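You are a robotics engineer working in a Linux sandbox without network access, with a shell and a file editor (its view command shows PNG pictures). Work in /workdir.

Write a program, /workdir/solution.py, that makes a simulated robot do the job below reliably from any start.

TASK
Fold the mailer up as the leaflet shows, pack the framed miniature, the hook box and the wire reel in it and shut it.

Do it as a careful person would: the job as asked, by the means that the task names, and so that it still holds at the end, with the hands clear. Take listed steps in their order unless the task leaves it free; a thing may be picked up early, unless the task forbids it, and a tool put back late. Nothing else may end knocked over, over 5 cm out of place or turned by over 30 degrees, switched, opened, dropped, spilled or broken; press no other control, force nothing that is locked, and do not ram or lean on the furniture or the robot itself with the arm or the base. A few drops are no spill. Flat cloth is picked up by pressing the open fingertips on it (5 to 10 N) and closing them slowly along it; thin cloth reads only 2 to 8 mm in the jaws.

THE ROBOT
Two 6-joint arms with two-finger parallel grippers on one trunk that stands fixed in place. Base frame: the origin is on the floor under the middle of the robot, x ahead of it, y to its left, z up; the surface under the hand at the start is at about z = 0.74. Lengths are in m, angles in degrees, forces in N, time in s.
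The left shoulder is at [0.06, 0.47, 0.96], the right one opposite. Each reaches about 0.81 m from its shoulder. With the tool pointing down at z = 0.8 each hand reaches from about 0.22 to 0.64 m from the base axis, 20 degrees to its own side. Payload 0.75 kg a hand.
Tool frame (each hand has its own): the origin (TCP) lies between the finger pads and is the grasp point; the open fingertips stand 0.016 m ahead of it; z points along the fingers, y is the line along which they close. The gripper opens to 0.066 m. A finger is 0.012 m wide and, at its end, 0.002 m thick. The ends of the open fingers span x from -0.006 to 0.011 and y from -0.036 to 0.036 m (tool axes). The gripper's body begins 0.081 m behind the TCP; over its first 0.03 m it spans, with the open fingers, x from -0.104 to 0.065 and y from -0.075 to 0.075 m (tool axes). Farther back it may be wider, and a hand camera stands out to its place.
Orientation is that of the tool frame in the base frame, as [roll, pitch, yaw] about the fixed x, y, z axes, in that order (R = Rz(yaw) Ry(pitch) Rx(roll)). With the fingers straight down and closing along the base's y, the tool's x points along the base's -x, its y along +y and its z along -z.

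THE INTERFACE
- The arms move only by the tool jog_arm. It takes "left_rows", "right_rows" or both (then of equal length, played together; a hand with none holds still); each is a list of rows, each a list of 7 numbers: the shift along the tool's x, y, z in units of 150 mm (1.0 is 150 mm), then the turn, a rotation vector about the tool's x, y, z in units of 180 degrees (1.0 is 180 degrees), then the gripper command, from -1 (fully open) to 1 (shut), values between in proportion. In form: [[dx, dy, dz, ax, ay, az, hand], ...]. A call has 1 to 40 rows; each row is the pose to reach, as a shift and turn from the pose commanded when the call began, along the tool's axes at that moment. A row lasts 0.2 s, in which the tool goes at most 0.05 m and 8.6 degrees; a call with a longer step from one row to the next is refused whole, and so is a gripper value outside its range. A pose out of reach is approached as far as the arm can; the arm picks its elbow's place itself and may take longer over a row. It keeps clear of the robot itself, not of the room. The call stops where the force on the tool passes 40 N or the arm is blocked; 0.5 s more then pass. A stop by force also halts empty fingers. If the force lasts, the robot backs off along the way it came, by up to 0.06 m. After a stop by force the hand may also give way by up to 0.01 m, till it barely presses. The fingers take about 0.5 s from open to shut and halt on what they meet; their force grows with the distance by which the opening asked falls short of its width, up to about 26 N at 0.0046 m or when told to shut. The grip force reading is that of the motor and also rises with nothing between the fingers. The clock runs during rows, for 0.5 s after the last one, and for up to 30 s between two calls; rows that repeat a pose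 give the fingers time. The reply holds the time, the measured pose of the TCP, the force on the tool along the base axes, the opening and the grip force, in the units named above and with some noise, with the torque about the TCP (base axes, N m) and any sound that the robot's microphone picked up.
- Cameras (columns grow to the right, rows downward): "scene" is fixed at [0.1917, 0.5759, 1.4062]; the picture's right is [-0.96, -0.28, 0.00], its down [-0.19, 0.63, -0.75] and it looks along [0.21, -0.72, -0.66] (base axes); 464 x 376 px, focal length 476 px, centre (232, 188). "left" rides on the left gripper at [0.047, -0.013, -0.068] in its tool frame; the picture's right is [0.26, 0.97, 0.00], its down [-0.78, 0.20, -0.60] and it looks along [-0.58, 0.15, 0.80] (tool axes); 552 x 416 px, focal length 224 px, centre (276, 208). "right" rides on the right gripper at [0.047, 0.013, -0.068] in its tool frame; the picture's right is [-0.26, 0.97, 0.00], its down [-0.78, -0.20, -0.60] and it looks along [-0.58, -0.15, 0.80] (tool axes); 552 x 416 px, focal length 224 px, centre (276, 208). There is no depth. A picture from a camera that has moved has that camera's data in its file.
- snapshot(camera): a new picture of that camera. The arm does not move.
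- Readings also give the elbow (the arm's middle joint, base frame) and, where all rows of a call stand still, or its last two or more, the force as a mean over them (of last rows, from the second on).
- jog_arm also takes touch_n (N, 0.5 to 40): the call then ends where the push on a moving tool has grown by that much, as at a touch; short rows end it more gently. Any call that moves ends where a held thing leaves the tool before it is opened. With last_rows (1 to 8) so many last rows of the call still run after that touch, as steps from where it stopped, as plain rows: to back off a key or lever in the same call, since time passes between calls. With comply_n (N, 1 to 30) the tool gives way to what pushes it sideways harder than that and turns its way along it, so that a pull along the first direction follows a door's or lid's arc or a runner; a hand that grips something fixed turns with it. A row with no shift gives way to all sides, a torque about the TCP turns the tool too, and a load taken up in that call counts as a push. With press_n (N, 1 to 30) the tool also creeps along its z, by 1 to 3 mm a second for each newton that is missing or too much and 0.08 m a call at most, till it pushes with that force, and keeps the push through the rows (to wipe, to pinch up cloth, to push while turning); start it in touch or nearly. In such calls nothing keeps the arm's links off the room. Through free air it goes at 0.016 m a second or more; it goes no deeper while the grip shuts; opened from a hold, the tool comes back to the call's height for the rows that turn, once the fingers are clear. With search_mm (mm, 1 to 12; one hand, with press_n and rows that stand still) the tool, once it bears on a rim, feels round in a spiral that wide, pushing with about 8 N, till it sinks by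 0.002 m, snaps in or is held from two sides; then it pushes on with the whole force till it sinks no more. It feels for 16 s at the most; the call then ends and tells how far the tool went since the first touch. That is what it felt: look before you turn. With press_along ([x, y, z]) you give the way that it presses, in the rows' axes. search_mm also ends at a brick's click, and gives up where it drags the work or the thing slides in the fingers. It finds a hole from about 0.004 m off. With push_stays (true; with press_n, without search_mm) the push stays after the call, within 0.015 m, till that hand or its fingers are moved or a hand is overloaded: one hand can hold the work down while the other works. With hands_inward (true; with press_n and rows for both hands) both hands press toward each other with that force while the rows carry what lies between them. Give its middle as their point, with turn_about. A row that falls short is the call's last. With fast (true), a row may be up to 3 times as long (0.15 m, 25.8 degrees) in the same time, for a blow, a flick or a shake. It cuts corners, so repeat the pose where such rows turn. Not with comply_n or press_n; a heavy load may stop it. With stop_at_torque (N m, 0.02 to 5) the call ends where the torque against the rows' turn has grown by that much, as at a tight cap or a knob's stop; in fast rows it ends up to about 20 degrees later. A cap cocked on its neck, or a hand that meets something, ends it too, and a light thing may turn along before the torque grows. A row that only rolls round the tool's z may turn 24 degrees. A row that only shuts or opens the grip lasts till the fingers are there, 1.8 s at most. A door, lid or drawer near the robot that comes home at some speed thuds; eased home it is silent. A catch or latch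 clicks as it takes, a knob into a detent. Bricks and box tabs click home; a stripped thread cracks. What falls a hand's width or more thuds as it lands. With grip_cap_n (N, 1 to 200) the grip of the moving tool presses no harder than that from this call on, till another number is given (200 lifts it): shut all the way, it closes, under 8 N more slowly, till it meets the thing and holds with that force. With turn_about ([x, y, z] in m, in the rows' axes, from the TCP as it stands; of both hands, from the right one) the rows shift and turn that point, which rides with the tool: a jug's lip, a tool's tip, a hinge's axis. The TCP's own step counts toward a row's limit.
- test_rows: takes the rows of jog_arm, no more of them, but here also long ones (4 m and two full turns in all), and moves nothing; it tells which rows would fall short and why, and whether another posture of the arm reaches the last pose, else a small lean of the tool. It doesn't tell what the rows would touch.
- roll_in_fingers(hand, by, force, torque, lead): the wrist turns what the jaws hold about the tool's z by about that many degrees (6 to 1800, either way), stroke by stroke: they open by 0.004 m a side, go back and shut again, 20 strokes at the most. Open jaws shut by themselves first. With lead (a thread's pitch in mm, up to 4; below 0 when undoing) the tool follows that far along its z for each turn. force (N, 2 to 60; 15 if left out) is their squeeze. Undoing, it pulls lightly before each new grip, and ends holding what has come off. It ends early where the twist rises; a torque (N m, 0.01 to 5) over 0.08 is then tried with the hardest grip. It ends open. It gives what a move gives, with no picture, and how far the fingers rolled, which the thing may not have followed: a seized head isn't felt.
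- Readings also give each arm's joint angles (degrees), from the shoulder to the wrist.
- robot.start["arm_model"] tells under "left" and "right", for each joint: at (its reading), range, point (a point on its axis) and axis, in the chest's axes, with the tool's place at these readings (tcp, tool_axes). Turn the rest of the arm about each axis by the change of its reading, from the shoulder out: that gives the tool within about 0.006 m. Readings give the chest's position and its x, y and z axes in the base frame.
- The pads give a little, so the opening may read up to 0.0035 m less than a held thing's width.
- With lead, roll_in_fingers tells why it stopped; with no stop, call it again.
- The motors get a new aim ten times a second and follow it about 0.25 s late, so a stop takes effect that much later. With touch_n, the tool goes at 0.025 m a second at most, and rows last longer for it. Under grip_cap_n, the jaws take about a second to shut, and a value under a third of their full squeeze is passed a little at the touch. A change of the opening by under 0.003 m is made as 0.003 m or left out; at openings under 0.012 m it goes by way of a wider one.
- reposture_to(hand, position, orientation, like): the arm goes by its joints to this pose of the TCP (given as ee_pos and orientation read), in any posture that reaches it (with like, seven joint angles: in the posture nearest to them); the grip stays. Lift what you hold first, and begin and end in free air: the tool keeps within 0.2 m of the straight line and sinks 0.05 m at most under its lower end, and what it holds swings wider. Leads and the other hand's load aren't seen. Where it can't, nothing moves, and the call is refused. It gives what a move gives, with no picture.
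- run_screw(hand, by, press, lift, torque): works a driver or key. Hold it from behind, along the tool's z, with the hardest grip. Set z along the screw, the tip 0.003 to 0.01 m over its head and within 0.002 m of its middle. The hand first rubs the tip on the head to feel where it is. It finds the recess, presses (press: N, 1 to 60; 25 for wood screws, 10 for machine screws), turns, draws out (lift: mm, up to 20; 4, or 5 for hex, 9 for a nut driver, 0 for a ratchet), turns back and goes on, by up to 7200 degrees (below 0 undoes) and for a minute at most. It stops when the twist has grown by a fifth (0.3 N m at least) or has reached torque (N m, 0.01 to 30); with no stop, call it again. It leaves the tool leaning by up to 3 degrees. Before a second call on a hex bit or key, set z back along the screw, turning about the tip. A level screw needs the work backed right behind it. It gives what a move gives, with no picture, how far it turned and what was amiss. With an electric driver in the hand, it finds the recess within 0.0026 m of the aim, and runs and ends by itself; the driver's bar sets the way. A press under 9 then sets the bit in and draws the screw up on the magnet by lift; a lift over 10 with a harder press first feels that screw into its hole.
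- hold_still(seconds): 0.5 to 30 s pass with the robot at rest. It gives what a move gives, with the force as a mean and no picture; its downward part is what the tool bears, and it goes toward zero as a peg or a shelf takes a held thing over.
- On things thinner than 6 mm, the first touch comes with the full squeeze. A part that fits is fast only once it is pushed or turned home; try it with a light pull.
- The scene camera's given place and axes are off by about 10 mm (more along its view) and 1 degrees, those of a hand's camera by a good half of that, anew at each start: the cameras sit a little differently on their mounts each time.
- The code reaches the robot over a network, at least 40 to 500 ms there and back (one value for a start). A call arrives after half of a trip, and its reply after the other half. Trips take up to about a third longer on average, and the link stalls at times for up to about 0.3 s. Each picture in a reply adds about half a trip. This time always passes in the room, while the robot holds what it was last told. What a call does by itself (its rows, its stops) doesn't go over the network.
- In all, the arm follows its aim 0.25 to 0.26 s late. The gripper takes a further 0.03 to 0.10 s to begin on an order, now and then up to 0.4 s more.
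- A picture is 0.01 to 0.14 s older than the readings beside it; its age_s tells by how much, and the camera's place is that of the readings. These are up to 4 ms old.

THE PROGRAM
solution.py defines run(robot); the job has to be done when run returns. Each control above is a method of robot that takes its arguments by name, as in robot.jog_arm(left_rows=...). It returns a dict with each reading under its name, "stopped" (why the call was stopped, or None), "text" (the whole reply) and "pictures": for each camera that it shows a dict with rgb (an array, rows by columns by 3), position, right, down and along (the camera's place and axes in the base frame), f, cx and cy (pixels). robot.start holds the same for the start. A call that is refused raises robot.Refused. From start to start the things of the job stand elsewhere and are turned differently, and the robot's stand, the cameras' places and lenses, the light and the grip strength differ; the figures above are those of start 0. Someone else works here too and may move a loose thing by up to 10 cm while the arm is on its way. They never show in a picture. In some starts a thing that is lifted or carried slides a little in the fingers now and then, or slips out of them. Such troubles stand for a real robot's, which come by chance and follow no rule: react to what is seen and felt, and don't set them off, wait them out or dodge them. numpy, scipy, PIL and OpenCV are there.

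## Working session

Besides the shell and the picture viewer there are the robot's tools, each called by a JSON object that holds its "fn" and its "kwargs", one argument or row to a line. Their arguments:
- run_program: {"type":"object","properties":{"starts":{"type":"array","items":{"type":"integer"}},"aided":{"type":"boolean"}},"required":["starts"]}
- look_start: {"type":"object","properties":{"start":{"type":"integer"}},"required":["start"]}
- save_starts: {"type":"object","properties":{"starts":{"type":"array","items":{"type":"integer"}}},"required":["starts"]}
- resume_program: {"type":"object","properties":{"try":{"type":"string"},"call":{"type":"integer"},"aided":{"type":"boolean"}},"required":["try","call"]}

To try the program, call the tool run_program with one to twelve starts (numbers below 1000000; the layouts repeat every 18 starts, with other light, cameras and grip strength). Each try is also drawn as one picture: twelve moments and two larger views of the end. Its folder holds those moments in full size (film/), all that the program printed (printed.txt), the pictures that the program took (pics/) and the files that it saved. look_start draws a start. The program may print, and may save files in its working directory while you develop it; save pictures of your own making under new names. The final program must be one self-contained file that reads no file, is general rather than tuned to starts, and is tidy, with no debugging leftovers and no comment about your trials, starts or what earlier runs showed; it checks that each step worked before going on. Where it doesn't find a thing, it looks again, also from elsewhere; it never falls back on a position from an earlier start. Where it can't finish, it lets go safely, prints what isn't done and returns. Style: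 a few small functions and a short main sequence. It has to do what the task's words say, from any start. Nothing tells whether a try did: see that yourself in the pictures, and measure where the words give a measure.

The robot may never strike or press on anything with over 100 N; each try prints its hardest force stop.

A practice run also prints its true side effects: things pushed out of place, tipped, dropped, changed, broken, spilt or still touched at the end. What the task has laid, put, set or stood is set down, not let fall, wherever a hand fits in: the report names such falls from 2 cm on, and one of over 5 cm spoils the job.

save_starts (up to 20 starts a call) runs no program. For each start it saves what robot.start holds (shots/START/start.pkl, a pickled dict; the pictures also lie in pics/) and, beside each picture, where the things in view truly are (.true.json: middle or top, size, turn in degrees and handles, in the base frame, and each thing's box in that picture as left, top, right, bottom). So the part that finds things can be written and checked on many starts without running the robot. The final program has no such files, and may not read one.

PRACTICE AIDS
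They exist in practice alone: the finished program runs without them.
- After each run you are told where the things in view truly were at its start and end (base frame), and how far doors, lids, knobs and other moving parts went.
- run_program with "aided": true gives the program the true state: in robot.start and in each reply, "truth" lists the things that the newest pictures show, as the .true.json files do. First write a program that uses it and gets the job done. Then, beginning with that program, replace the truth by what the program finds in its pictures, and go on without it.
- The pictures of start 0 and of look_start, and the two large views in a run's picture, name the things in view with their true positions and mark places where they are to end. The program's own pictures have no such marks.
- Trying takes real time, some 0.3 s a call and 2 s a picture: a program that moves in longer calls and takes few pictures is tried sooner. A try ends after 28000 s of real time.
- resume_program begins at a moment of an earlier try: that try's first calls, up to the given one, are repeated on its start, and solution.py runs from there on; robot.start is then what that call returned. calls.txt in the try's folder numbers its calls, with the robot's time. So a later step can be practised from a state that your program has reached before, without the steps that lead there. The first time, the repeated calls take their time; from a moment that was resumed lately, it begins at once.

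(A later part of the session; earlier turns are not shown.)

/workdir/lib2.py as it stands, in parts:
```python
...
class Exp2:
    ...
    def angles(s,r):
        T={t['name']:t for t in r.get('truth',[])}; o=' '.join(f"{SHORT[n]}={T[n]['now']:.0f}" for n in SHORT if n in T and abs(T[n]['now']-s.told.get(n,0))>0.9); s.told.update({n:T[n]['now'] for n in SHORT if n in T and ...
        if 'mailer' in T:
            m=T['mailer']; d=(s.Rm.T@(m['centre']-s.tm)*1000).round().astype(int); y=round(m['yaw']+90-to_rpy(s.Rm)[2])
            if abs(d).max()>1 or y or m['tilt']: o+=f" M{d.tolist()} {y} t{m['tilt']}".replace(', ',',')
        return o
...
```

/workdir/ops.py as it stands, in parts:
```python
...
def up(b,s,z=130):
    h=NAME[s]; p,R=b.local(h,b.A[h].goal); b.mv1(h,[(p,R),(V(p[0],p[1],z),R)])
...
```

View /workdir/v/m.png

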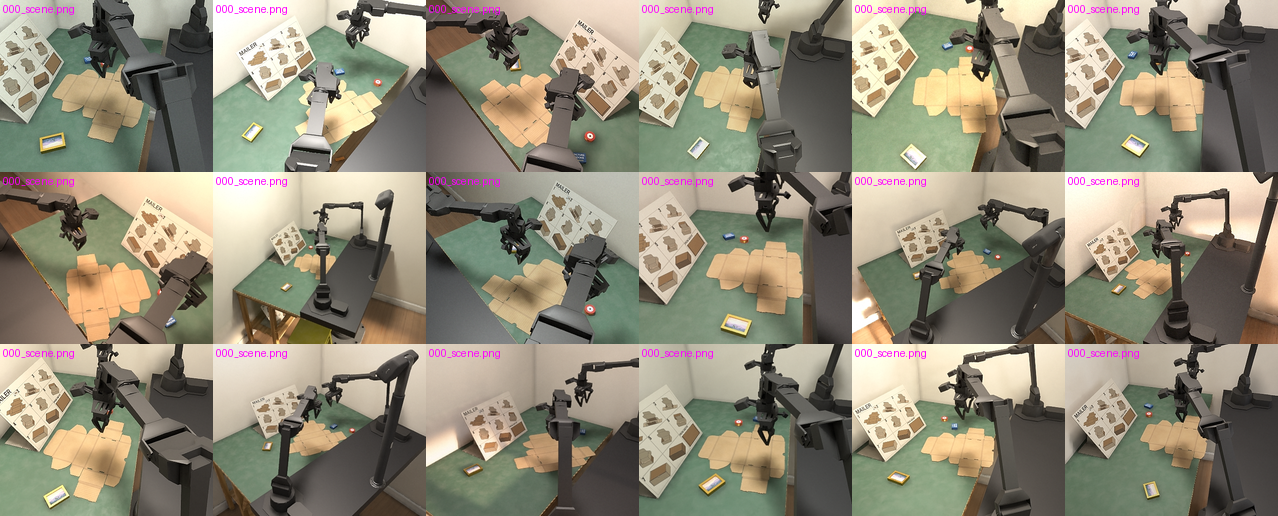

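```bash
mkdir -p /workdir/src; cd /workdir/src; cat > p1.py <<'E'
"""Fold a roll-end mailer, pack three things in it and shut it.

Unless said otherwise, lengths are in mm and angles in degrees, in the mailer's frame: the origin lies on
the table under the middle of its base, x points toward the lid, y to the left and z up.
"""
from collections import namedtuple

import cv2
import numpy as np
from scipy.optimize import least_squares
from scipy.spatial.transform import Rotation

X, Y, Z = np.eye(3)
TABLE = 740.0
CARD = 3.0


class Trouble(Exception):
    """A step did not work."""


# ---------------------------------------------------------------- geometry

def vec(*values):
    return np.array(values, float)


def unit(v):
    return np.asarray(v, float) / np.linalg.norm(v)


def rot(axis, angle):
    return cv2.Rodrigues(unit(axis) * np.radians(angle))[0]


def polar(radius, angle):
    return radius * vec(np.cos(np.radians(angle)), np.sin(np.radians(angle)))


def placed(spot):
    """Axes and origin, in the base frame, of a frame that lies on the table at (x, y, yaw)."""
    return rot(Z, spot[2]), vec(spot[0], spot[1], TABLE)


# ---------------------------------------------------------------- the blank

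Panel = namedtuple('Panel', 'parent pivot axis outline')
SIDE_NAME = {1: 'left', -1: 'right'}
BASE_X, EAR_Y, WALL_Y, LID_Y = 54.0, 100.0, 99.7, 92.0
LID_HINGE, LID_LENGTH, WALL_HEIGHT = vec(54, 0, 65.1), 104.4, 66.0


def make_panels():
    """Each panel of the flat blank with its parent, its hinge and its outline (anticlockwise)."""
    def both(half):
        return half + [(x, -y) for x, y in half[::-1]]

    ear = [(56, 100), (56, 144), (60, 148), (100, 148), (113, 124), (114.5, 100)]
    wing = [(118, 92), (122, 105), (130, 117), (145, 132), (165, 146), (196, 146), (214, 92)]
    table = {'base': (None, (0, 0), (0, 1), both([(-54, 103.2), (54, 103.2)])),
             'front': ('base', (-54, 0), (0, 1), both([(-116.5, 100), (-54, 100)])),
             'back': ('base', (54, 0), (0, -1), both([(54, 100), (117.6, 100)])),
             'lid': ('back', (117.6, 0), (0, -1), both([(117.6, 92), (222, 92)])),
             'tuck': ('lid', (222, 0), (0, -1), both([(222, 89), (261, 89), (270, 86.6), (276.6, 80), (279, 71)]))}
    for s, side in SIDE_NAME.items():
        for name, parent, y, points in (
                ('outer wall', 'base', 103.2, [(-54.5, 103.2), (-54.5, 166.3), (54.5, 166.3), (54.5, 103.2)]),
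                ('wall top', side + ' outer wall', 166.3, [(-51, 166.3), (-51, 173.2), (51, 173.2), (51, 166.3)]),
                ('inner wall', side + ' wall top', 173.2, [(-51, 173.2), (-48, 234), (48, 234), (51, 173.2)]),
                ('front ear', 'front', 100, [(-x, y) for x, y in ear]),
                ('back ear', 'back', 100, ear),
                ('wing', 'lid', 92, wing)):
            table[f'{side} {name}'] = (parent, (0, s * y), (s, 0), [(x, s * y) for x, y in points])
    panels = {}
    for name, (parent, pivot, axis, points) in table.items():
        q = np.array(points, 'f4')
        q = q if cv2.contourArea(q, True) > 0 else q[::-1]
        panels[name] = Panel(parent, vec(*pivot, 0), vec(*axis, 0), np.c_[q, np.zeros(len(q))])
    return panels


PANELS = make_panels()


def panel_frames(angles):
    """For each panel, the turn and shift that take it from the flat blank to its place."""
    frames = {None: (np.eye(3), Z * CARD / 2)}
    for name, panel in PANELS.items():
        turn, (R, t) = rot(panel.axis, angles.get(name, 0.0)), frames[panel.parent]
        frames[name] = R @ turn, t + R @ (panel.pivot - turn @ panel.pivot)
    del frames[None]
    return frames


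# ---------------------------------------------------------------- the arms

UPPER, FORE, HAND, KINK = 305.9, 300.0, 199.7, np.radians(11.31)
TIP = vec(3, 0, 16)
OPEN = 66.0
DOWN = np.diag([-1.0, 1, -1])
GIVE = np.radians([0.6, 0.2, 0.27, 0.9, 0.55, 1.0]) / 1000
Way = namedtuple('Way', 'p R gap force', defaults=(None, None, (0, 0, 0)))


def about_y(a):
    return np.array([[np.cos(a), 0, np.sin(a)], [0, 1, 0], [-np.sin(a), 0, np.cos(a)]])


def about_z(a):
    return np.array([[np.cos(a), -np.sin(a), 0], [np.sin(a), np.cos(a), 0], [0, 0, 1]])


def links(q):
    """Points (from the shoulder) and axes of the six joints, and the tool's axes, at joint angles in radians."""
    waist = about_z(q[0])
    fore = waist @ about_y(q[1] + q[2])
    rolled = fore @ about_z(q[3])
    tool = rolled @ about_y(q[4]) @ about_z(q[5])
    elbow = UPPER * (waist @ about_y(q[1] + KINK))[:, 2]
    wrist = elbow + FORE * fore[:, 2]
    points = np.array([0 * Z, 0 * Z, elbow, wrist, wrist, wrist])
    return points, np.array([Z, waist[:, 1], waist[:, 1], fore[:, 2], rolled[:, 1], tool[:, 2]]), tool


def forward(side, q):
    points, _, tool = links(q)
    return vec(60, 470 * side, 960) + points[3] + HAND * tool[:, 2], tool


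def inverse(side, p, R):
    w = p - HAND * R[:, 2] - vec(60, 470 * side, 960)
    d = min(np.linalg.norm(w), UPPER + FORE - 0.001)
    waist, slope = np.arctan2(w[1], w[0]), np.arctan2(np.hypot(w[0], w[1]), w[2])
    upper = slope - np.arccos((UPPER ** 2 + d * d - FORE ** 2) / (2 * UPPER * d)) - KINK
    fore = slope + np.arccos((FORE ** 2 + d * d - UPPER ** 2) / (2 * FORE * d))
    M = (about_z(waist) @ about_y(fore)).T @ R
    return vec(waist, upper, fore - upper, np.arctan2(M[1, 2], M[0, 2]), np.arccos(np.clip(M[2, 2], -1, 1)),
               np.arctan2(M[2, 1], -M[2, 0]))


def loads(q):
    """Torque of the arm's weight on each joint, in N m."""
    points, axes, tool = links(q)
    elbow, wrist = points[2:4]
    mass = vec(0.79, 0.73, 0.115, 0.6)
    middles = np.array([0.68 * elbow, elbow + 190 * axes[3], wrist + 47 * axes[5], wrist + tool @ vec(-20, 0, 105)])
    moments = np.array([mass[k:] @ (middles[k:] - point) for k, point in zip((0, 0, 1, 2, 2, 3), points)])
    return 0.00981 * (moments[:, 0] * axes[:, 1] - moments[:, 1] * axes[:, 0])


def joint_room(q):
    """How far the joints are from their limits and from a straight wrist."""
    q = np.degrees(q)
    return min(70 - q[1], q[2] - 10, 126 - q[4], q[4] - 3, 175 - abs(q[3]), 175 - abs(q[5]))


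class Arm:
    """Moves the point between the fingertips, allowing for the joints' offsets, sag, friction and give."""

    def __init__(self, job, side):
        self.job, self.side, self.name = job, side, SIDE_NAME[side]
        self.offset, self.bend, self.shift = np.zeros(6), np.zeros(6), np.zeros(3)
        self.read(job.robot.start)
        self.gap = self.width
        self.rebase()
        self.goal, self.push = self.q, np.zeros(3)

    def read(self, reply):
        self.seen = (1000 * vec(*reply[self.name + '_ee_pos']),
                     Rotation.from_euler('xyz', reply[self.name + '_orientation'], degrees=True).as_matrix())
        self.q = inverse(self.side, *self.seen)
        self.width = 1000 * reply[self.name + '_width']
        self.force = vec(*reply[self.name + '_ft_force'])

    def rebase(self):
        """Take it that the arm is told to stay where it is."""
        self.aim, self.way = self.q, np.zeros(6)
        self.told = self.order(self.q)

    def order(self, q):
        """The pose to ask for so that the joints come to rest at q."""
        torque = loads(q)
        sag = vec(0, 0.2, -0.25, 0, -0.05, 0) + torque * [0, 0.129, 0.245, 0.7, 0.45, 0]
        friction = vec(0.28, 0.11, 0.3, 0.15, 0.17, 0.27) + abs(torque) * [0, 0.09, 0.065, 0, 0, 0]
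        return forward(self.side, q + np.radians(self.way * friction - sag))

    def pose(self, q=None):
        """Where the fingertips are at these joint readings."""
        q = self.q if q is None else q
        p, R = forward(self.side, q + self.offset + self.bend * loads(q))
        axes, origin = placed(self.job.spot)
        return axes.T @ (p + R @ TIP - self.shift - origin), axes.T @ R

    def joints(self, p, R, force=(0, 0, 0), spot=None):
        """Joint readings at which the fingertips are at p and push with that force."""
        axes, origin = placed(self.job.spot if spot is None else spot)
        q = inverse(self.side, axes @ (p - R @ TIP) + origin + self.shift, axes @ R)
        points, joint_axes, tool = links(q)
        levers = np.cross(joint_axes, points[3] + tool @ (TIP + HAND * Z) - points)
        return q - self.offset - self.bend * loads(q) + GIVE * (levers @ axes @ force)

    def hand(self, tilt=0, lean=0, spin=0):
        """Fingers down and closing along y, then spun, with the wrist tilted to its own side and leant to the front."""
        return rot(Y, -lean) @ rot(X, -self.side * tilt) @ DOWN @ rot(Z, spin)

    def lean_to_reach(self, p, tilt, least=0, spin=0):
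        """The least lean with which the arm reaches p with ease."""
        leans = range(least, 31, 2)
        return next((k for k in leans if self.joints(p, self.hand(tilt, k, spin))[1] < np.radians(63)), leans[-1])

    def go(self, *ways, step=25):
        """Straight lines through the waypoints; a waypoint keeps the last turn and gap unless it gives new ones."""
        last, rows = Way(*self.pose(self.goal), self.gap, self.push), []
        for way in (Way(*way) for way in ways):
            way = Way(vec(*way.p), last.R if way.R is None else way.R, last.gap if way.gap is None else way.gap,
                      vec(*way.force))
            turn = cv2.Rodrigues(last.R.T @ way.R)[0].ravel()
            n = int(max((np.linalg.norm(way.p - last.p) + 40 * np.linalg.norm(turn)) / step,
                        np.linalg.norm(way.force - last.force) / 3, np.degrees(np.linalg.norm(turn)) / 6) - 0.001) + 1
            for t in np.arange(1, n + 1) / n:
                rows.append((self.joints(last.p + t * (way.p - last.p), last.R @ cv2.Rodrigues(t * turn)[0],
                                         last.force + t * (way.force - last.force)), way.gap))
            last = way
        self.goal, self.gap, self.push = self.joints(last.p, last.R), last.gap, last.force
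        self.play(rows)

    def travel(self, p, R, gap=None):
        """Through free air, by the joints."""
        start, self.goal = self.aim, self.joints(vec(*p), R)
        self.gap, self.push = self.gap if gap is None else gap, np.zeros(3)
        path = [forward(self.side, start + (self.goal - start) * t) for t in np.linspace(0, 1, 11)]
        worst = max(max(np.linalg.norm(b[0] - a[0]) / 30, np.linalg.norm(b[1] - a[1]) / 0.18) for a, b in zip(path, path[1:]))
        n = int(10 * worst) + 1
        self.play([(start + (self.goal - start) * t, self.gap) for t in np.arange(1, n + 1) / n])

    def jaws(self, gap):
        self.gap = gap
        self.play([(self.aim, gap)])

    def play(self, rows):
        """Send rows of joint angles and gaps; carry on where the robot only stops because card gave way in the jaws."""
        while rows:
            (p0, R0), coded = self.told, []
            for q, gap in rows[:40]:
                self.way = np.clip(self.way + (q - self.aim) / np.radians(0.04), -1, 1)
                self.aim, self.told = q, self.order(q)
                turn = cv2.Rodrigues(R0.T @ self.told[1])[0].ravel()
                coded.append(np.r_[R0.T @ (self.told[0] - p0) / 150, turn / np.pi, 1 - 2 * gap / OPEN].round(7).tolist())
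            reply = self.job.call('jog_arm', **{self.name + '_rows': coded})
            stop = reply['stopped']
            if stop:
                self.job.recover(self)
                if 'left the tool' not in stop:
                    self.goal, self.push = self.q, np.zeros(3)
                    raise Trouble(f'the {self.name} arm was stopped: {stop}')
                rows = rows[int(stop.split('row ')[1].split()[0]) - 1:]
            elif 'out of reach' in reply['text']:
                self.settle()
                raise Trouble(f'the {self.name} arm does not reach')
            else:
                rows = rows[40:]

    def settle(self):
        """In free air: make sure of the pose that the robot holds as commanded."""
        self.rebase()
        self.goal, self.push = self.q, np.zeros(3)
        try:
            self.job.call('reposture_to', hand=self.name, position=(self.told[0] / 1000).tolist(),
                          orientation=Rotation.from_matrix(self.told[1]).as_euler('xyz', degrees=True).tolist())
        except self.job.robot.Refused:
            pass

    def lag(self):
        return self.pose()[0] - self.pose(self.goal)[0]

    def draw_back(self, distance=80, gap=None):
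        """Let go and back off along the fingers."""
        p, R = self.pose(self.goal)
        self.go((p, R))
        if gap is not None:
            self.jaws(gap)
        self.go((p - distance * R[:, 2], R), step=15)

    def park(self):
        """Up, and out to this arm's own side, where its camera has the mailer in view."""
        p, R = self.pose(self.goal)
        self.go((p, R), (vec(p[0], p[1], max(p[2], 130)), R))
        home = vec(-30, 200 * self.side, 170)
        self.travel(home, self.hand(24, self.lean_to_reach(home, 24, 6)), OPEN)
        if np.linalg.norm(self.lag()) > 3:
            self.settle()


class Job:
    """The robot, and what is known of the mailer."""

    def __init__(self, robot):
        self.robot, self.spot, self.angles, self.things, self.heard = robot, vec(350, -70, 0), {}, {}, ''
        self.arms = self.left, self.right = Arm(self, 1), Arm(self, -1)
        for arm in self.arms:
            arm.settle()

    def call(self, control, **arguments):
        reply = getattr(self.robot, control)(**arguments)
        for arm in self.arms:
            arm.read(reply)
        self.heard += ' '.join(line for line in reply['text'].splitlines() if 'heard' in line)
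        return reply

    def wait(self, seconds):
        self.call('hold_still', seconds=seconds)

    def other(self, arm):
        return self.left if arm is self.right else self.right

    def recover(self, stopped):
        """A stop takes the push off both arms: give it back to the one that holds the work."""
        for arm in self.arms:
            arm.rebase()
        holder = self.other(stopped)
        if holder.push.any():
            force, holder.push = holder.push, np.zeros(3)
            holder.go((*holder.pose(holder.goal), None, force))
E
cat > p3.py <<'E'


# ---------------------------------------------------------------- holding

def finger(p, R, gap, sign, force=(0, 0, 0)):
    """The waypoint that puts one fingertip (the one toward sign * tool y) at p."""
    return p - sign * gap / 2 * R[:, 1], R, gap, force


def press(arm, p, R, force):
    """Hold the card down with the shut fingertips."""
    arm.travel(vec(p[0], p[1], 125), R, 0)
    arm.go((p + 12 * Z,))
    arm.go((p,), (p, R, 0, -force * Z), step=5)
    if abs(arm.lag()[2]) > 7:
        raise Trouble('the fingertips do not rest on the card')


def hold_base(arm, x=-2, y=25):
    p = vec(x, y * arm.side, CARD)
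    press(arm, p, arm.hand(24, arm.lean_to_reach(p, 24, 6)), 17)


def pinch(arm, p, R, thickness, force=0):
    """Come along the fingers and take an upright piece of card between the pads; p is the grasp point."""
    p = p + 8 * R[:, 2]
    arm.travel(p - 70 * R[:, 2], R, thickness + 34)
    arm.go((p,), step=12)
    arm.jaws(thickness + 7)
    arm.jaws(0)
    if not thickness - 2.2 < arm.width < thickness + 3:
        raise Trouble('no card between the fingers')
    if force:
        arm.go((p, R, 0, -force * Z))


# ---------------------------------------------------------------- folding

def lift_flap(arm, hinge, radius, top, creep=0):
    """Raise a flap that lies flat by pushing on its edge with the outer finger; it keeps part of the bend."""
    s, out = arm.side, arm.side * Y
    lean = arm.lean_to_reach(hinge + out * (0.8 * radius - 33), 15)
    R, low = arm.hand(15, lean), 5 * np.sin(np.radians(lean))

    def at(r, angle, force=0, down=0, R=R):
        y, z = polar(r, angle)
        return finger(hinge + y * out + (z + low) * Z, R, OPEN, s, -force * unit(y * out + z * Z) - down * Z)

    arm.travel(at(radius + 6, 0)[0] + 100 * Z, R, OPEN)
    arm.go((at(radius + 6, 0)[0] + 8 * Z,))
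    arm.go(at(radius + 6, 0), at(radius + 5, 0, 0, 4), at(radius, 0, 7, 4), step=3)
    arm.go(*[at(radius - creep * a / top, a, 7) for a in np.linspace(0, top, 6)[1:]], step=4)
    arm.job.wait(3)
    arm.go(*[at(radius + 8, a) for a in (top, 0.6 * top, 0.3 * top)], at(radius + 8, 1.5, R=arm.hand(30, lean)), step=6)
    return lean


def over_bend(arm, arc, start, top):
    """Follow an arc of waypoints to the top angle, let the crease set, and ease off."""
    arm.go(*[arc(a) for a in np.linspace(start, top, 11)], step=8)
    arm.job.wait(6)
    arm.go(*[arc(a) for a in np.linspace(top, 75, 6)[1:]], step=10)


def fold_back_ear(arm):
    s = arm.side
    hinge = vec(80, s * EAR_Y, 0)
    lean = lift_flap(arm, hinge, 48, 40)
    end_lean = arm.lean_to_reach(hinge + vec(0, -50 * s, 20), 20)

    def arc(a):
        y, z = polar(36, a) + polar(CARD / 2, a - 90)
        R = arm.hand(np.interp(a, [45, 100], [32, 20]), np.interp(a, [15, 100], [lean, end_lean]))
        return finger(hinge + vec(0, s * y, z + CARD / 2), R, np.interp(a, [70, 110], [OPEN, 30]), s)

    arm.go(finger(hinge + vec(0, 40 * s, 1 + lean / 12), arm.hand(32, lean), OPEN, s), step=4)
    over_bend(arm, arc, 15, 158)
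    arm.park()


def ear_grasp(arm, back, lean, swing=0):
    """The grasp on a back ear when the back wall stands at that angle and the base is swung up about its front edge."""
    turn = rot(Y, -swing)
    x, z = polar(45, back + 38)
    R = turn @ arm.hand(0, lean)
    return vec(-BASE_X, 0, CARD / 2) + turn @ vec(2 * BASE_X + x, arm.side * EAR_Y, z), R


def steer_back_wall(arm, lean, *stages):
    """With an ear in the fingers, go through (back wall angle, swing) pairs; lean is the hand's with the wall flat."""
    ways = []
    for a, b in zip(stages, stages[1:]):
        for back, swing in np.linspace(a, b, 7)[1:]:
            p, R = ear_grasp(arm, back, lean + back, swing)
            ways.append((p + 8 * R[:, 2], R))
    arm.go(*ways, step=7)


def slide_to(arm, spot):
    """Slide the mailer, which this hand holds, to another spot on the table."""
    job, (p, R) = arm.job, arm.pose(arm.goal)
    axes, origin = placed(job.spot)
    ways = []
    for step in np.linspace(job.spot, spot, 5)[1:]:
        new_axes, new_origin = placed(step)
        ways.append((axes.T @ (new_axes @ p + new_origin - origin), axes.T @ new_axes @ R))
    arm.go(*ways, step=10)
    job.spot = vec(*spot)


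def crease_walls(job):
    """Start the back wall, move the blank within reach of both arms, and start the front wall by swinging the rest."""
    left, right = job.arms
    pinch(right, *ear_grasp(right, 0, -15), CARD)
    steer_back_wall(right, -15, (0, 0), (48, 0))
    job.wait(2)
    steer_back_wall(right, -15, (48, 0), (30, 0))
    slide_to(right, folding_spot(job))
    look(left, back=30)
    press(left, vec(-95, 40, CARD), left.hand(15, 0, 180), 17)
    steer_back_wall(right, -15, (30, 0), (8, 30), (4, 62))
    job.wait(5)
    steer_back_wall(right, -15, (4, 62), (10, 31))
    left.draw_back(110)
    left.park()
    steer_back_wall(right, -15, (10, 31), (30, 0), (62, 0))
    job.wait(5)
    steer_back_wall(right, -15, (62, 0), (37, 0))
    right.draw_back(60, 30)
    right.park()


def fold_front_wall(arm):
    def arc(a):
        x, z = polar(50, a) + polar(CARD / 2, a - 90)
        R = arm.hand(np.interp(a, [60, 120], [0, 20]), np.interp(a, [60, 110], [14, 0]), 90 * arm.side)
        return finger(vec(-BASE_X - x, 50 * arm.side, z + CARD / 2), R, np.interp(a, [60, 100], [OPEN, 30]), -arm.side)

    start = arm.job.angles['front'] - 14
    p, R = arc(start)[:2]
    arm.travel(p + vec(-10, 0, 90), R, OPEN)
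    arm.go((p + vec(-10, 0, 3),))
    over_bend(arm, arc, start, 170)
    arm.park()


def start_side_flap(arm):
    lift_flap(arm, vec(-2, 169 * arm.side, 0), 65, 62, creep=2)
    arm.park()


def hold_front_wall(arm, angle=85):
    x, z = polar(48, angle)
    pinch(arm, vec(-BASE_X - x, 55 * arm.side, z + CARD / 2), arm.hand(18, 90 - angle, 90 * arm.side), CARD, 10)


def fold_front_ear(arm):
    s = arm.side
    R = arm.hand(8, arm.lean_to_reach(vec(-35, 70 * s, 36), 8, 2))

    def arc(a):
        y, x = polar(34, a) + polar(12, a - 90)
        return vec(x - 58, s * (EAR_Y + y), 36), R, 0

    arm.travel(arc(-20)[0] + 85 * Z, R, 0)
    arm.go(arc(-20))
    over_bend(arm, arc, 0, 158)
    arm.park()


def raise_back_wall(arm):
    """The hand keeps its hold, for the wall would spring back."""
    back = arm.job.angles['back']
    pinch(arm, *ear_grasp(arm, back, -14), CARD)
    steer_back_wall(arm, -14 - back, (back, 0), (90, 0))


def raise_side_wall(arm):
    s = arm.side
    lean = arm.lean_to_reach(vec(-2, 200 * s, 20), 30)

    def at(y, z, tilt, least=0):
        return finger(vec(-2, s * y, z), arm.hand(tilt, max(least, lean)), OPEN, s)

    arm.travel(*at(245, 100, 30)[:3])
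    arm.go(at(243, 3, 30))
    path = [at(222, 8, 30), at(208, 27, 28), at(188, 46, 25), at(150, 68, 16, 8), at(115, 84, 8, 21), at(82, 82, 4, 24)]
    arm.go(*path, step=8)
    arm.job.wait(4)
    arm.go(path[4], path[3], at(175, 95, 5, 20), at(180, 140, 0, 20), step=10)


def crease_wall_top(arm):
    """Press the inner wall down right beside the wall top, or only the inner wall's own crease would bend."""
    R = arm.hand(5, 18, 90 * arm.side)

    def at(y, z, inward=0, down=0):
        return vec(-2, arm.side * y, z), R, 0, vec(0, -arm.side * inward, -down)

    arm.travel(*at(185, 130)[:3])
    arm.go(at(175, 55))
    arm.go(at(106, 77), at(103, 73), at(102, 68, 4, 6), at(100, 66.5, 8, 10), at(99, 66.5, 10, 14), at(99, 66.5, 10, 19), step=4)
    arm.job.wait(5)
    arm.go(at(100, 72), at(135, 80), at(175, 75), at(185, 130), step=12)


def roll_wall(arm):
    """Roll the inner wall over between the jaws, pinch the double wall and stroke down till the tabs click home."""
    s, job, R = arm.side, arm.job, arm.hand(0, 24)

    def outer(y, z, gap, tilt, lean=24):
        return finger(vec(-2, s * y, z), arm.hand(tilt, lean), gap, s)

    def middle(y, z, down=0):
        return vec(-2, s * y, z), R, None, -down * Z

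    lean = arm.lean_to_reach(vec(-2, 170 * s, 60), 20, 12)
    arm.travel(*outer(240, 110, OPEN, 20, lean)[:3])
    arm.go(outer(235, 46, OPEN, 20, lean))
    arm.go(outer(177, 54, OPEN, 20, max(lean, 16)), outer(137, 50, OPEN, 20, 23), outer(120, 50, 56, 20), outer(104, 51, 46, 20),
           outer(104, 43, 40, 14), outer(104, 32, 36, 6), outer(105, 20, 34, 0), step=6)
    for gap, y, z in ((25, 91, 21), (17, 95, 24), (8, 98.5, 28)):
        arm.go(middle(y, z), step=4)
        arm.jaws(gap)
    job.heard = ''
    for down in (14, 20, 24):
        arm.go(middle(WALL_Y, 28), middle(WALL_Y, 20, down), step=2)
        job.wait(1)
        if 'click' in job.heard:
            break
        arm.go(middle(WALL_Y, arm.pose()[0][2]))
        arm.jaws(13)
        arm.go(middle(WALL_Y - 0.5, 28), step=4)
        arm.jaws(8)
    z = arm.pose()[0][2]
    arm.go(middle(WALL_Y, z, 8))
    arm.jaws(0)
    arm.go(middle(WALL_Y, z, 10))
    return 'click' in job.heard


def hold_side_wall(arm):
    pinch(arm, vec(-22, arm.side * WALL_Y, 48), arm.hand(0, 24), 9.5, 10)


def press_wall_top(arm):
    p = vec(0, arm.side * (WALL_Y + 0.5), WALL_HEIGHT)
    R = arm.hand(40, arm.lean_to_reach(p, 40, 10, 90 * arm.side), 90 * arm.side)
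    arm.travel(p - 60 * R[:, 2], R, 0)
    arm.go((p + 10 * Z,))
    arm.go((p,), (p, R, 0, -13 * Z), step=4)


def let_go(arm):
    arm.draw_back(70, 34)
    arm.park()


# ---------------------------------------------------------------- the lid

def crease_tuck(arm):
    """Pinch the upright tuck flap at its corner and turn it about its crease."""
    hinge = LID_HINGE + LID_LENGTH * Z
    R = arm.hand(50, 0, 90 * arm.side)
    p = vec(0, 68 * arm.side, 36)
    pinch(arm, hinge + p, R, CARD)

    def arc(a):
        return hinge + rot(Y, -a) @ (p + 8 * R[:, 2]), rot(Y, -a) @ R

    arm.go(*[arc(a) for a in np.linspace(0, 100, 11)[1:]], step=8)
    arm.job.wait(4)
    arm.go(*[arc(a) for a in np.linspace(100, 60, 5)[1:]], step=8)
    arm.draw_back(70, 30)


def fold_wing(arm):
    s = arm.side

    def arc(a):
        y, x = polar(36, a) + polar(np.interp(a, [0, 60], [8, 3]), a - 90)
        R = arm.hand(50, np.interp(a, [0, 60, 160], [-12, 0, 30]))
        return vec(BASE_X - x, s * (LID_Y + y), 100), R, 0

    p, R = arc(-22)[:2]
    arm.travel(p + vec(0, 70 * s, 70), R, 0)
    arm.go((p + vec(0, 45 * s, 0),), arc(-22))
    over_bend(arm, arc, 0, 158)
    arm.draw_back(70)
    arm.park()


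def shut_lid(arm):
    """Cradle the lid's front edge between the fingers, squeeze the tuck flap in behind the front wall, and press."""
    s = arm.side

    def on_lid(lid, back=25):
        return LID_HINGE + rot(Y, -lid) @ vec(CARD / 2, 20 * s, LID_LENGTH - back)

    def push(lid, lean, gap=OPEN, down=0):
        return finger(on_lid(lid), arm.hand(12, lean, 90 * s), gap, s, -down * Z)

    def cradle(lid, tuck):
        front = LID_HINGE + rot(Y, -lid) @ (vec(0, 20 * s, LID_LENGTH) + rot(Y, -tuck) @ vec(CARD / 2, 0, 33))
        across = on_lid(lid) - front
        return push(lid, np.degrees(np.arctan2(across[2], across[0])), np.linalg.norm(across))

    p, R = push(-8, -8)[:2]
    arm.travel(p + vec(0, 0, 110), R, OPEN)
    arm.go((p,))
    arm.go(*[push(a, -8) for a in np.linspace(0, 40, 6)], step=6)
    arm.go(cradle(42, 62), cradle(45, 80), cradle(48, 96), cradle(52, 112), cradle(58, 114), cradle(66, 112), step=5)
    arm.go(push(68, 35, 55), push(74, 10), push(80, -10), push(90, -14), push(93, -14, down=4), step=5)
    arm.job.wait(10)
    arm.go(push(85, -14), push(70, -14), step=4)
    arm.park()
E
cd /workdir; python3 -c "
exec(open('src/p1.py').read())
import importlib
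g={}
exec(open('lib0.py').read()+open('kin.py').read(),g)
q=np.radians([30,20,80,20,60,40.])
print(loads(q),g['loads']('left',q)); print(forward(1,q)[0],g['fk']('left',q)[0]); print(np.degrees(inverse(1,*forward(1,q))))
"; cat calib0.py | head -40; grep -n "reach" runs/*/printed.txt | head -3 | cut -c1-300
```

```text
[ 0.      6.8188  3.7276 -0.1105  0.2897  0.054 ] [ 0.      6.8188  3.7276 -0.1105  0.2897  0.054 ]
[484.6735 783.4868 991.8716] [0.4847 0.7835 0.9919]
[30. 20. 80. 20. 60. 40.]
exec(open('/workdir/lib0.py').read()); exec(open('/workdir/kin.py').read()); exec(open('/workdir/model.py').read()); exec(open('/workdir/vis.py').read())
from scipy.optimize import least_squares
import sys
def fitcam(pic,Rc,c,ang={},reaches=(30,30,20,20,12,12,6,4,3,3)):
    for reach in reaches:
        nm,loc,P,uv,nrm=outline(pic,Rc,c,ang)
        d,ok=find_edges(pic,uv,nrm,reach)
        if ok.sum()<30: return None
        P,tg,nr=P[ok],(uv+d[:,None]*nrm)[ok],nrm[ok]
        def res(x): return np.r_[np.sum((project(pic,Rc@Rot.from_rotvec(x[:3]).as_matrix(),c+x[3:6],P)-tg)*nr,1)+x[6], x[3:6]*(reach*30),x[6]*reach]
        s=least_squares(res,np.zeros(7),loss='cauchy',f_scale=reach/6,x_scale=[.01]*3+[.003]*3+[1])
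        Rc=Rc@Rot.from_rotvec(s.x[:3]).as_matrix(); c=c+s.x[3:6]
    r=s.fun[:-4]
    return Rc,c,(len(uv),int((abs(r)<1).sum()),np.sqrt(np.mean(r[abs(r)<1]**2)),s.x[6]),(nm[ok],loc[ok],r,nr,P)
def truepose(T):
    pts={'mailer':(0,0),'mailer back wall':(85.8,0),'mailer front wall':(-85.2,0)}
    for sd,s in (('left',1),('right',-1)):
        for n,(x,y) in {'back ear':(84.2,123.8),'front ear':(-84.1,123.8),'inner wall':(0,204.15),'lid wing':(169.8,115.1),'outer wall':(0,135),'wall top':(0,169.8)}.items(): pts[f'mailer {sd} {n}']=(x,s*y)
    A=np.array([pts[n] for n in pts if n in T])/1000; B=np.array([T[n]['centre'][:2] for n in pts if n in T])
    a,b=A-A.mean(0),B-B.mean(0); th=np.arctan2(np.sum(a[:,0]*b[:,1]-a[:,1]*b[:,0]),np.sum(a*b))
    R=rot(Z,np.degrees(th)); return R,np.r_[B.mean(0)-R[:2,:2]@A.mean(0),0.7415]
def draw(pic,Rc,c,ang,scale=1):
    im=cv2.resize(pic['rgb'],None,fx=scale,fy=scale,interpolation=cv2.INTER_CUBIC)
    nm,loc,P,uv,nrm=outline(pic,Rc,c,ang)
    for u in uv: cv2.circle(im,tuple(int(round(v)) for v in (u+.5)*scale-.5),1,(255,0,0),-1)
    return im
if __name__=='__main__':
  for run in sys.argv[1:]:
    log,T,am=pickle.load(open(f'runs/{run}/log.pkl','rb'))
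    Rm,tm=truepose(T); out=[]; ims=[]
    for h,pic,rd,cmd in log:
        Rc0=Rm.T@np.c_[pic['right'],pic['down'],pic['along']]; Rc0=Rot.from_matrix(Rc0).as_matrix(); c0=Rm.T@(pic['position']-tm)
        r=fitcam(pic,Rc0,c0)
        if r is None: print('none'); continue
        Rc,c,q,det=r
        Rt=Rm.T@rpy(rd[h+'_orientation']); pt=Rm.T@(np.array(rd[h+'_ee_pos'])-tm)
        dR=Rc@Rc0.T; tip=c+dR@(pt-c0)
        print(h,'n',q[:2],'rms %.2f bias %.2f'%q[2:],'dTCP(tool)',(Rt.T@(tip-pt)*1000).round(1),'dR(tool)',np.degrees(Rt.T@Rot.from_matrix(dR).as_rotvec()).round(1))
        out.append((h,pic,rd,cmd,Rm@Rc,Rm@c+tm,q,det)); ims.append(draw(pic,Rc,c,{}))
    pickle.dump((out,am,Rm,tm),open(f'runs/{run}/fit.pkl','wb'))
runs/002_start0/printed.txt:56:left hand out of reach, approached as far as the arm can: row 2 (row 2: joint 2 at its end (1 is at the shoulder); short by 0.003 m and 0.0 degrees)
runs/002_start0/printed.txt:117:left hand out of reach, approached as far as the arm can: row 8 (row 8: the arm is stretched; short by 0.009 m and 2.0 degrees)
runs/002_start0/printed.txt:158:left hand out of reach, approached as far as the arm can: row 1 (row 1: the arm is stretched; short by 0.03 m and 0.0 degrees)
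```

```bash
cd /workdir; ls; ls src runs | head -100; wc -l src/* *.py | tail -80
```

```text
an1.py
an2.py
an3.py
an4.py
an5.py
cal.pkl
cal.py
calib0.py
calib1.py
calib2.py
calib3.py
chk.py
clr.py
e1.py
e10.py
e11.py
e12.py
e13.py
e14.py
e15.py
e16.py
e17.py
e18.py
e19.py
e2.py
e20.py
e21.py
e3.py
e4.py
e5.py
e6.py
e7.py
e8.py
e9.py
feas.py
kin.py
lib0.py
lib1.py
lib2.py
mk.sh
model.py
mont.py
ops.py
pics
plot.py
runs
shots
solution.py
src
st.py
start0
t1.py
t2.py
t3.py
tips.py
v
vis.py
runs:
002_start0
003_start0
004_start0
004_start2
005_start2
006_start2
007_start2
008_start2
009_start2
010_start2
011_start2
012_start2
013_start2
014_start2
015_start2
015_start21
016_start2
017_start2
018_start2
019_start2
020_start2
021_start2
022_start2
023_start2
024_start2
025_start2
026_start2
027_start2
028_start2
029_start2
030_start2
031_start2
032_start2
033_start2
034_start2
035_start2
036_start2
037_start2
038_start2
039_start2
040_start2
041_start2
042_start2
043_start2
044_start2
045_start2
046_start2
047_start2
048_start2
049_start2
050_start2

src:
p1.py
p3.py
   323 src/p1.py
   316 src/p3.py
    15 an1.py
     2 an2.py
    16 an3.py
     8 an4.py
    16 an5.py
     6 cal.py
    40 calib0.py
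    36 calib1.py
    40 calib2.py
    42 calib3.py
    20 chk.py
    85 clr.py
    17 e1.py
    32 e10.py
    15 e11.py
    13 e12.py
    10 e13.py
    11 e14.py
    10 e15.py
    10 e16.py
     6 e17.py
    22 e18.py
    10 e19.py
    19 e2.py
    31 e20.py
     8 e21.py
    29 e3.py
    21 e4.py
    14 e5.py
    25 e6.py
    16 e7.py
    10 e8.py
    27 e9.py
    28 feas.py
    25 kin.py
    49 lib0.py
    53 lib1.py
   125 lib2.py
    32 model.py
    15 mont.py
   146 ops.py
    17 plot.py
   446 solution.py
     2 st.py
     4 t1.py
    11 t2.py
     7 t3.py
    23 tips.py
    54 vis.py
  2358 total
```

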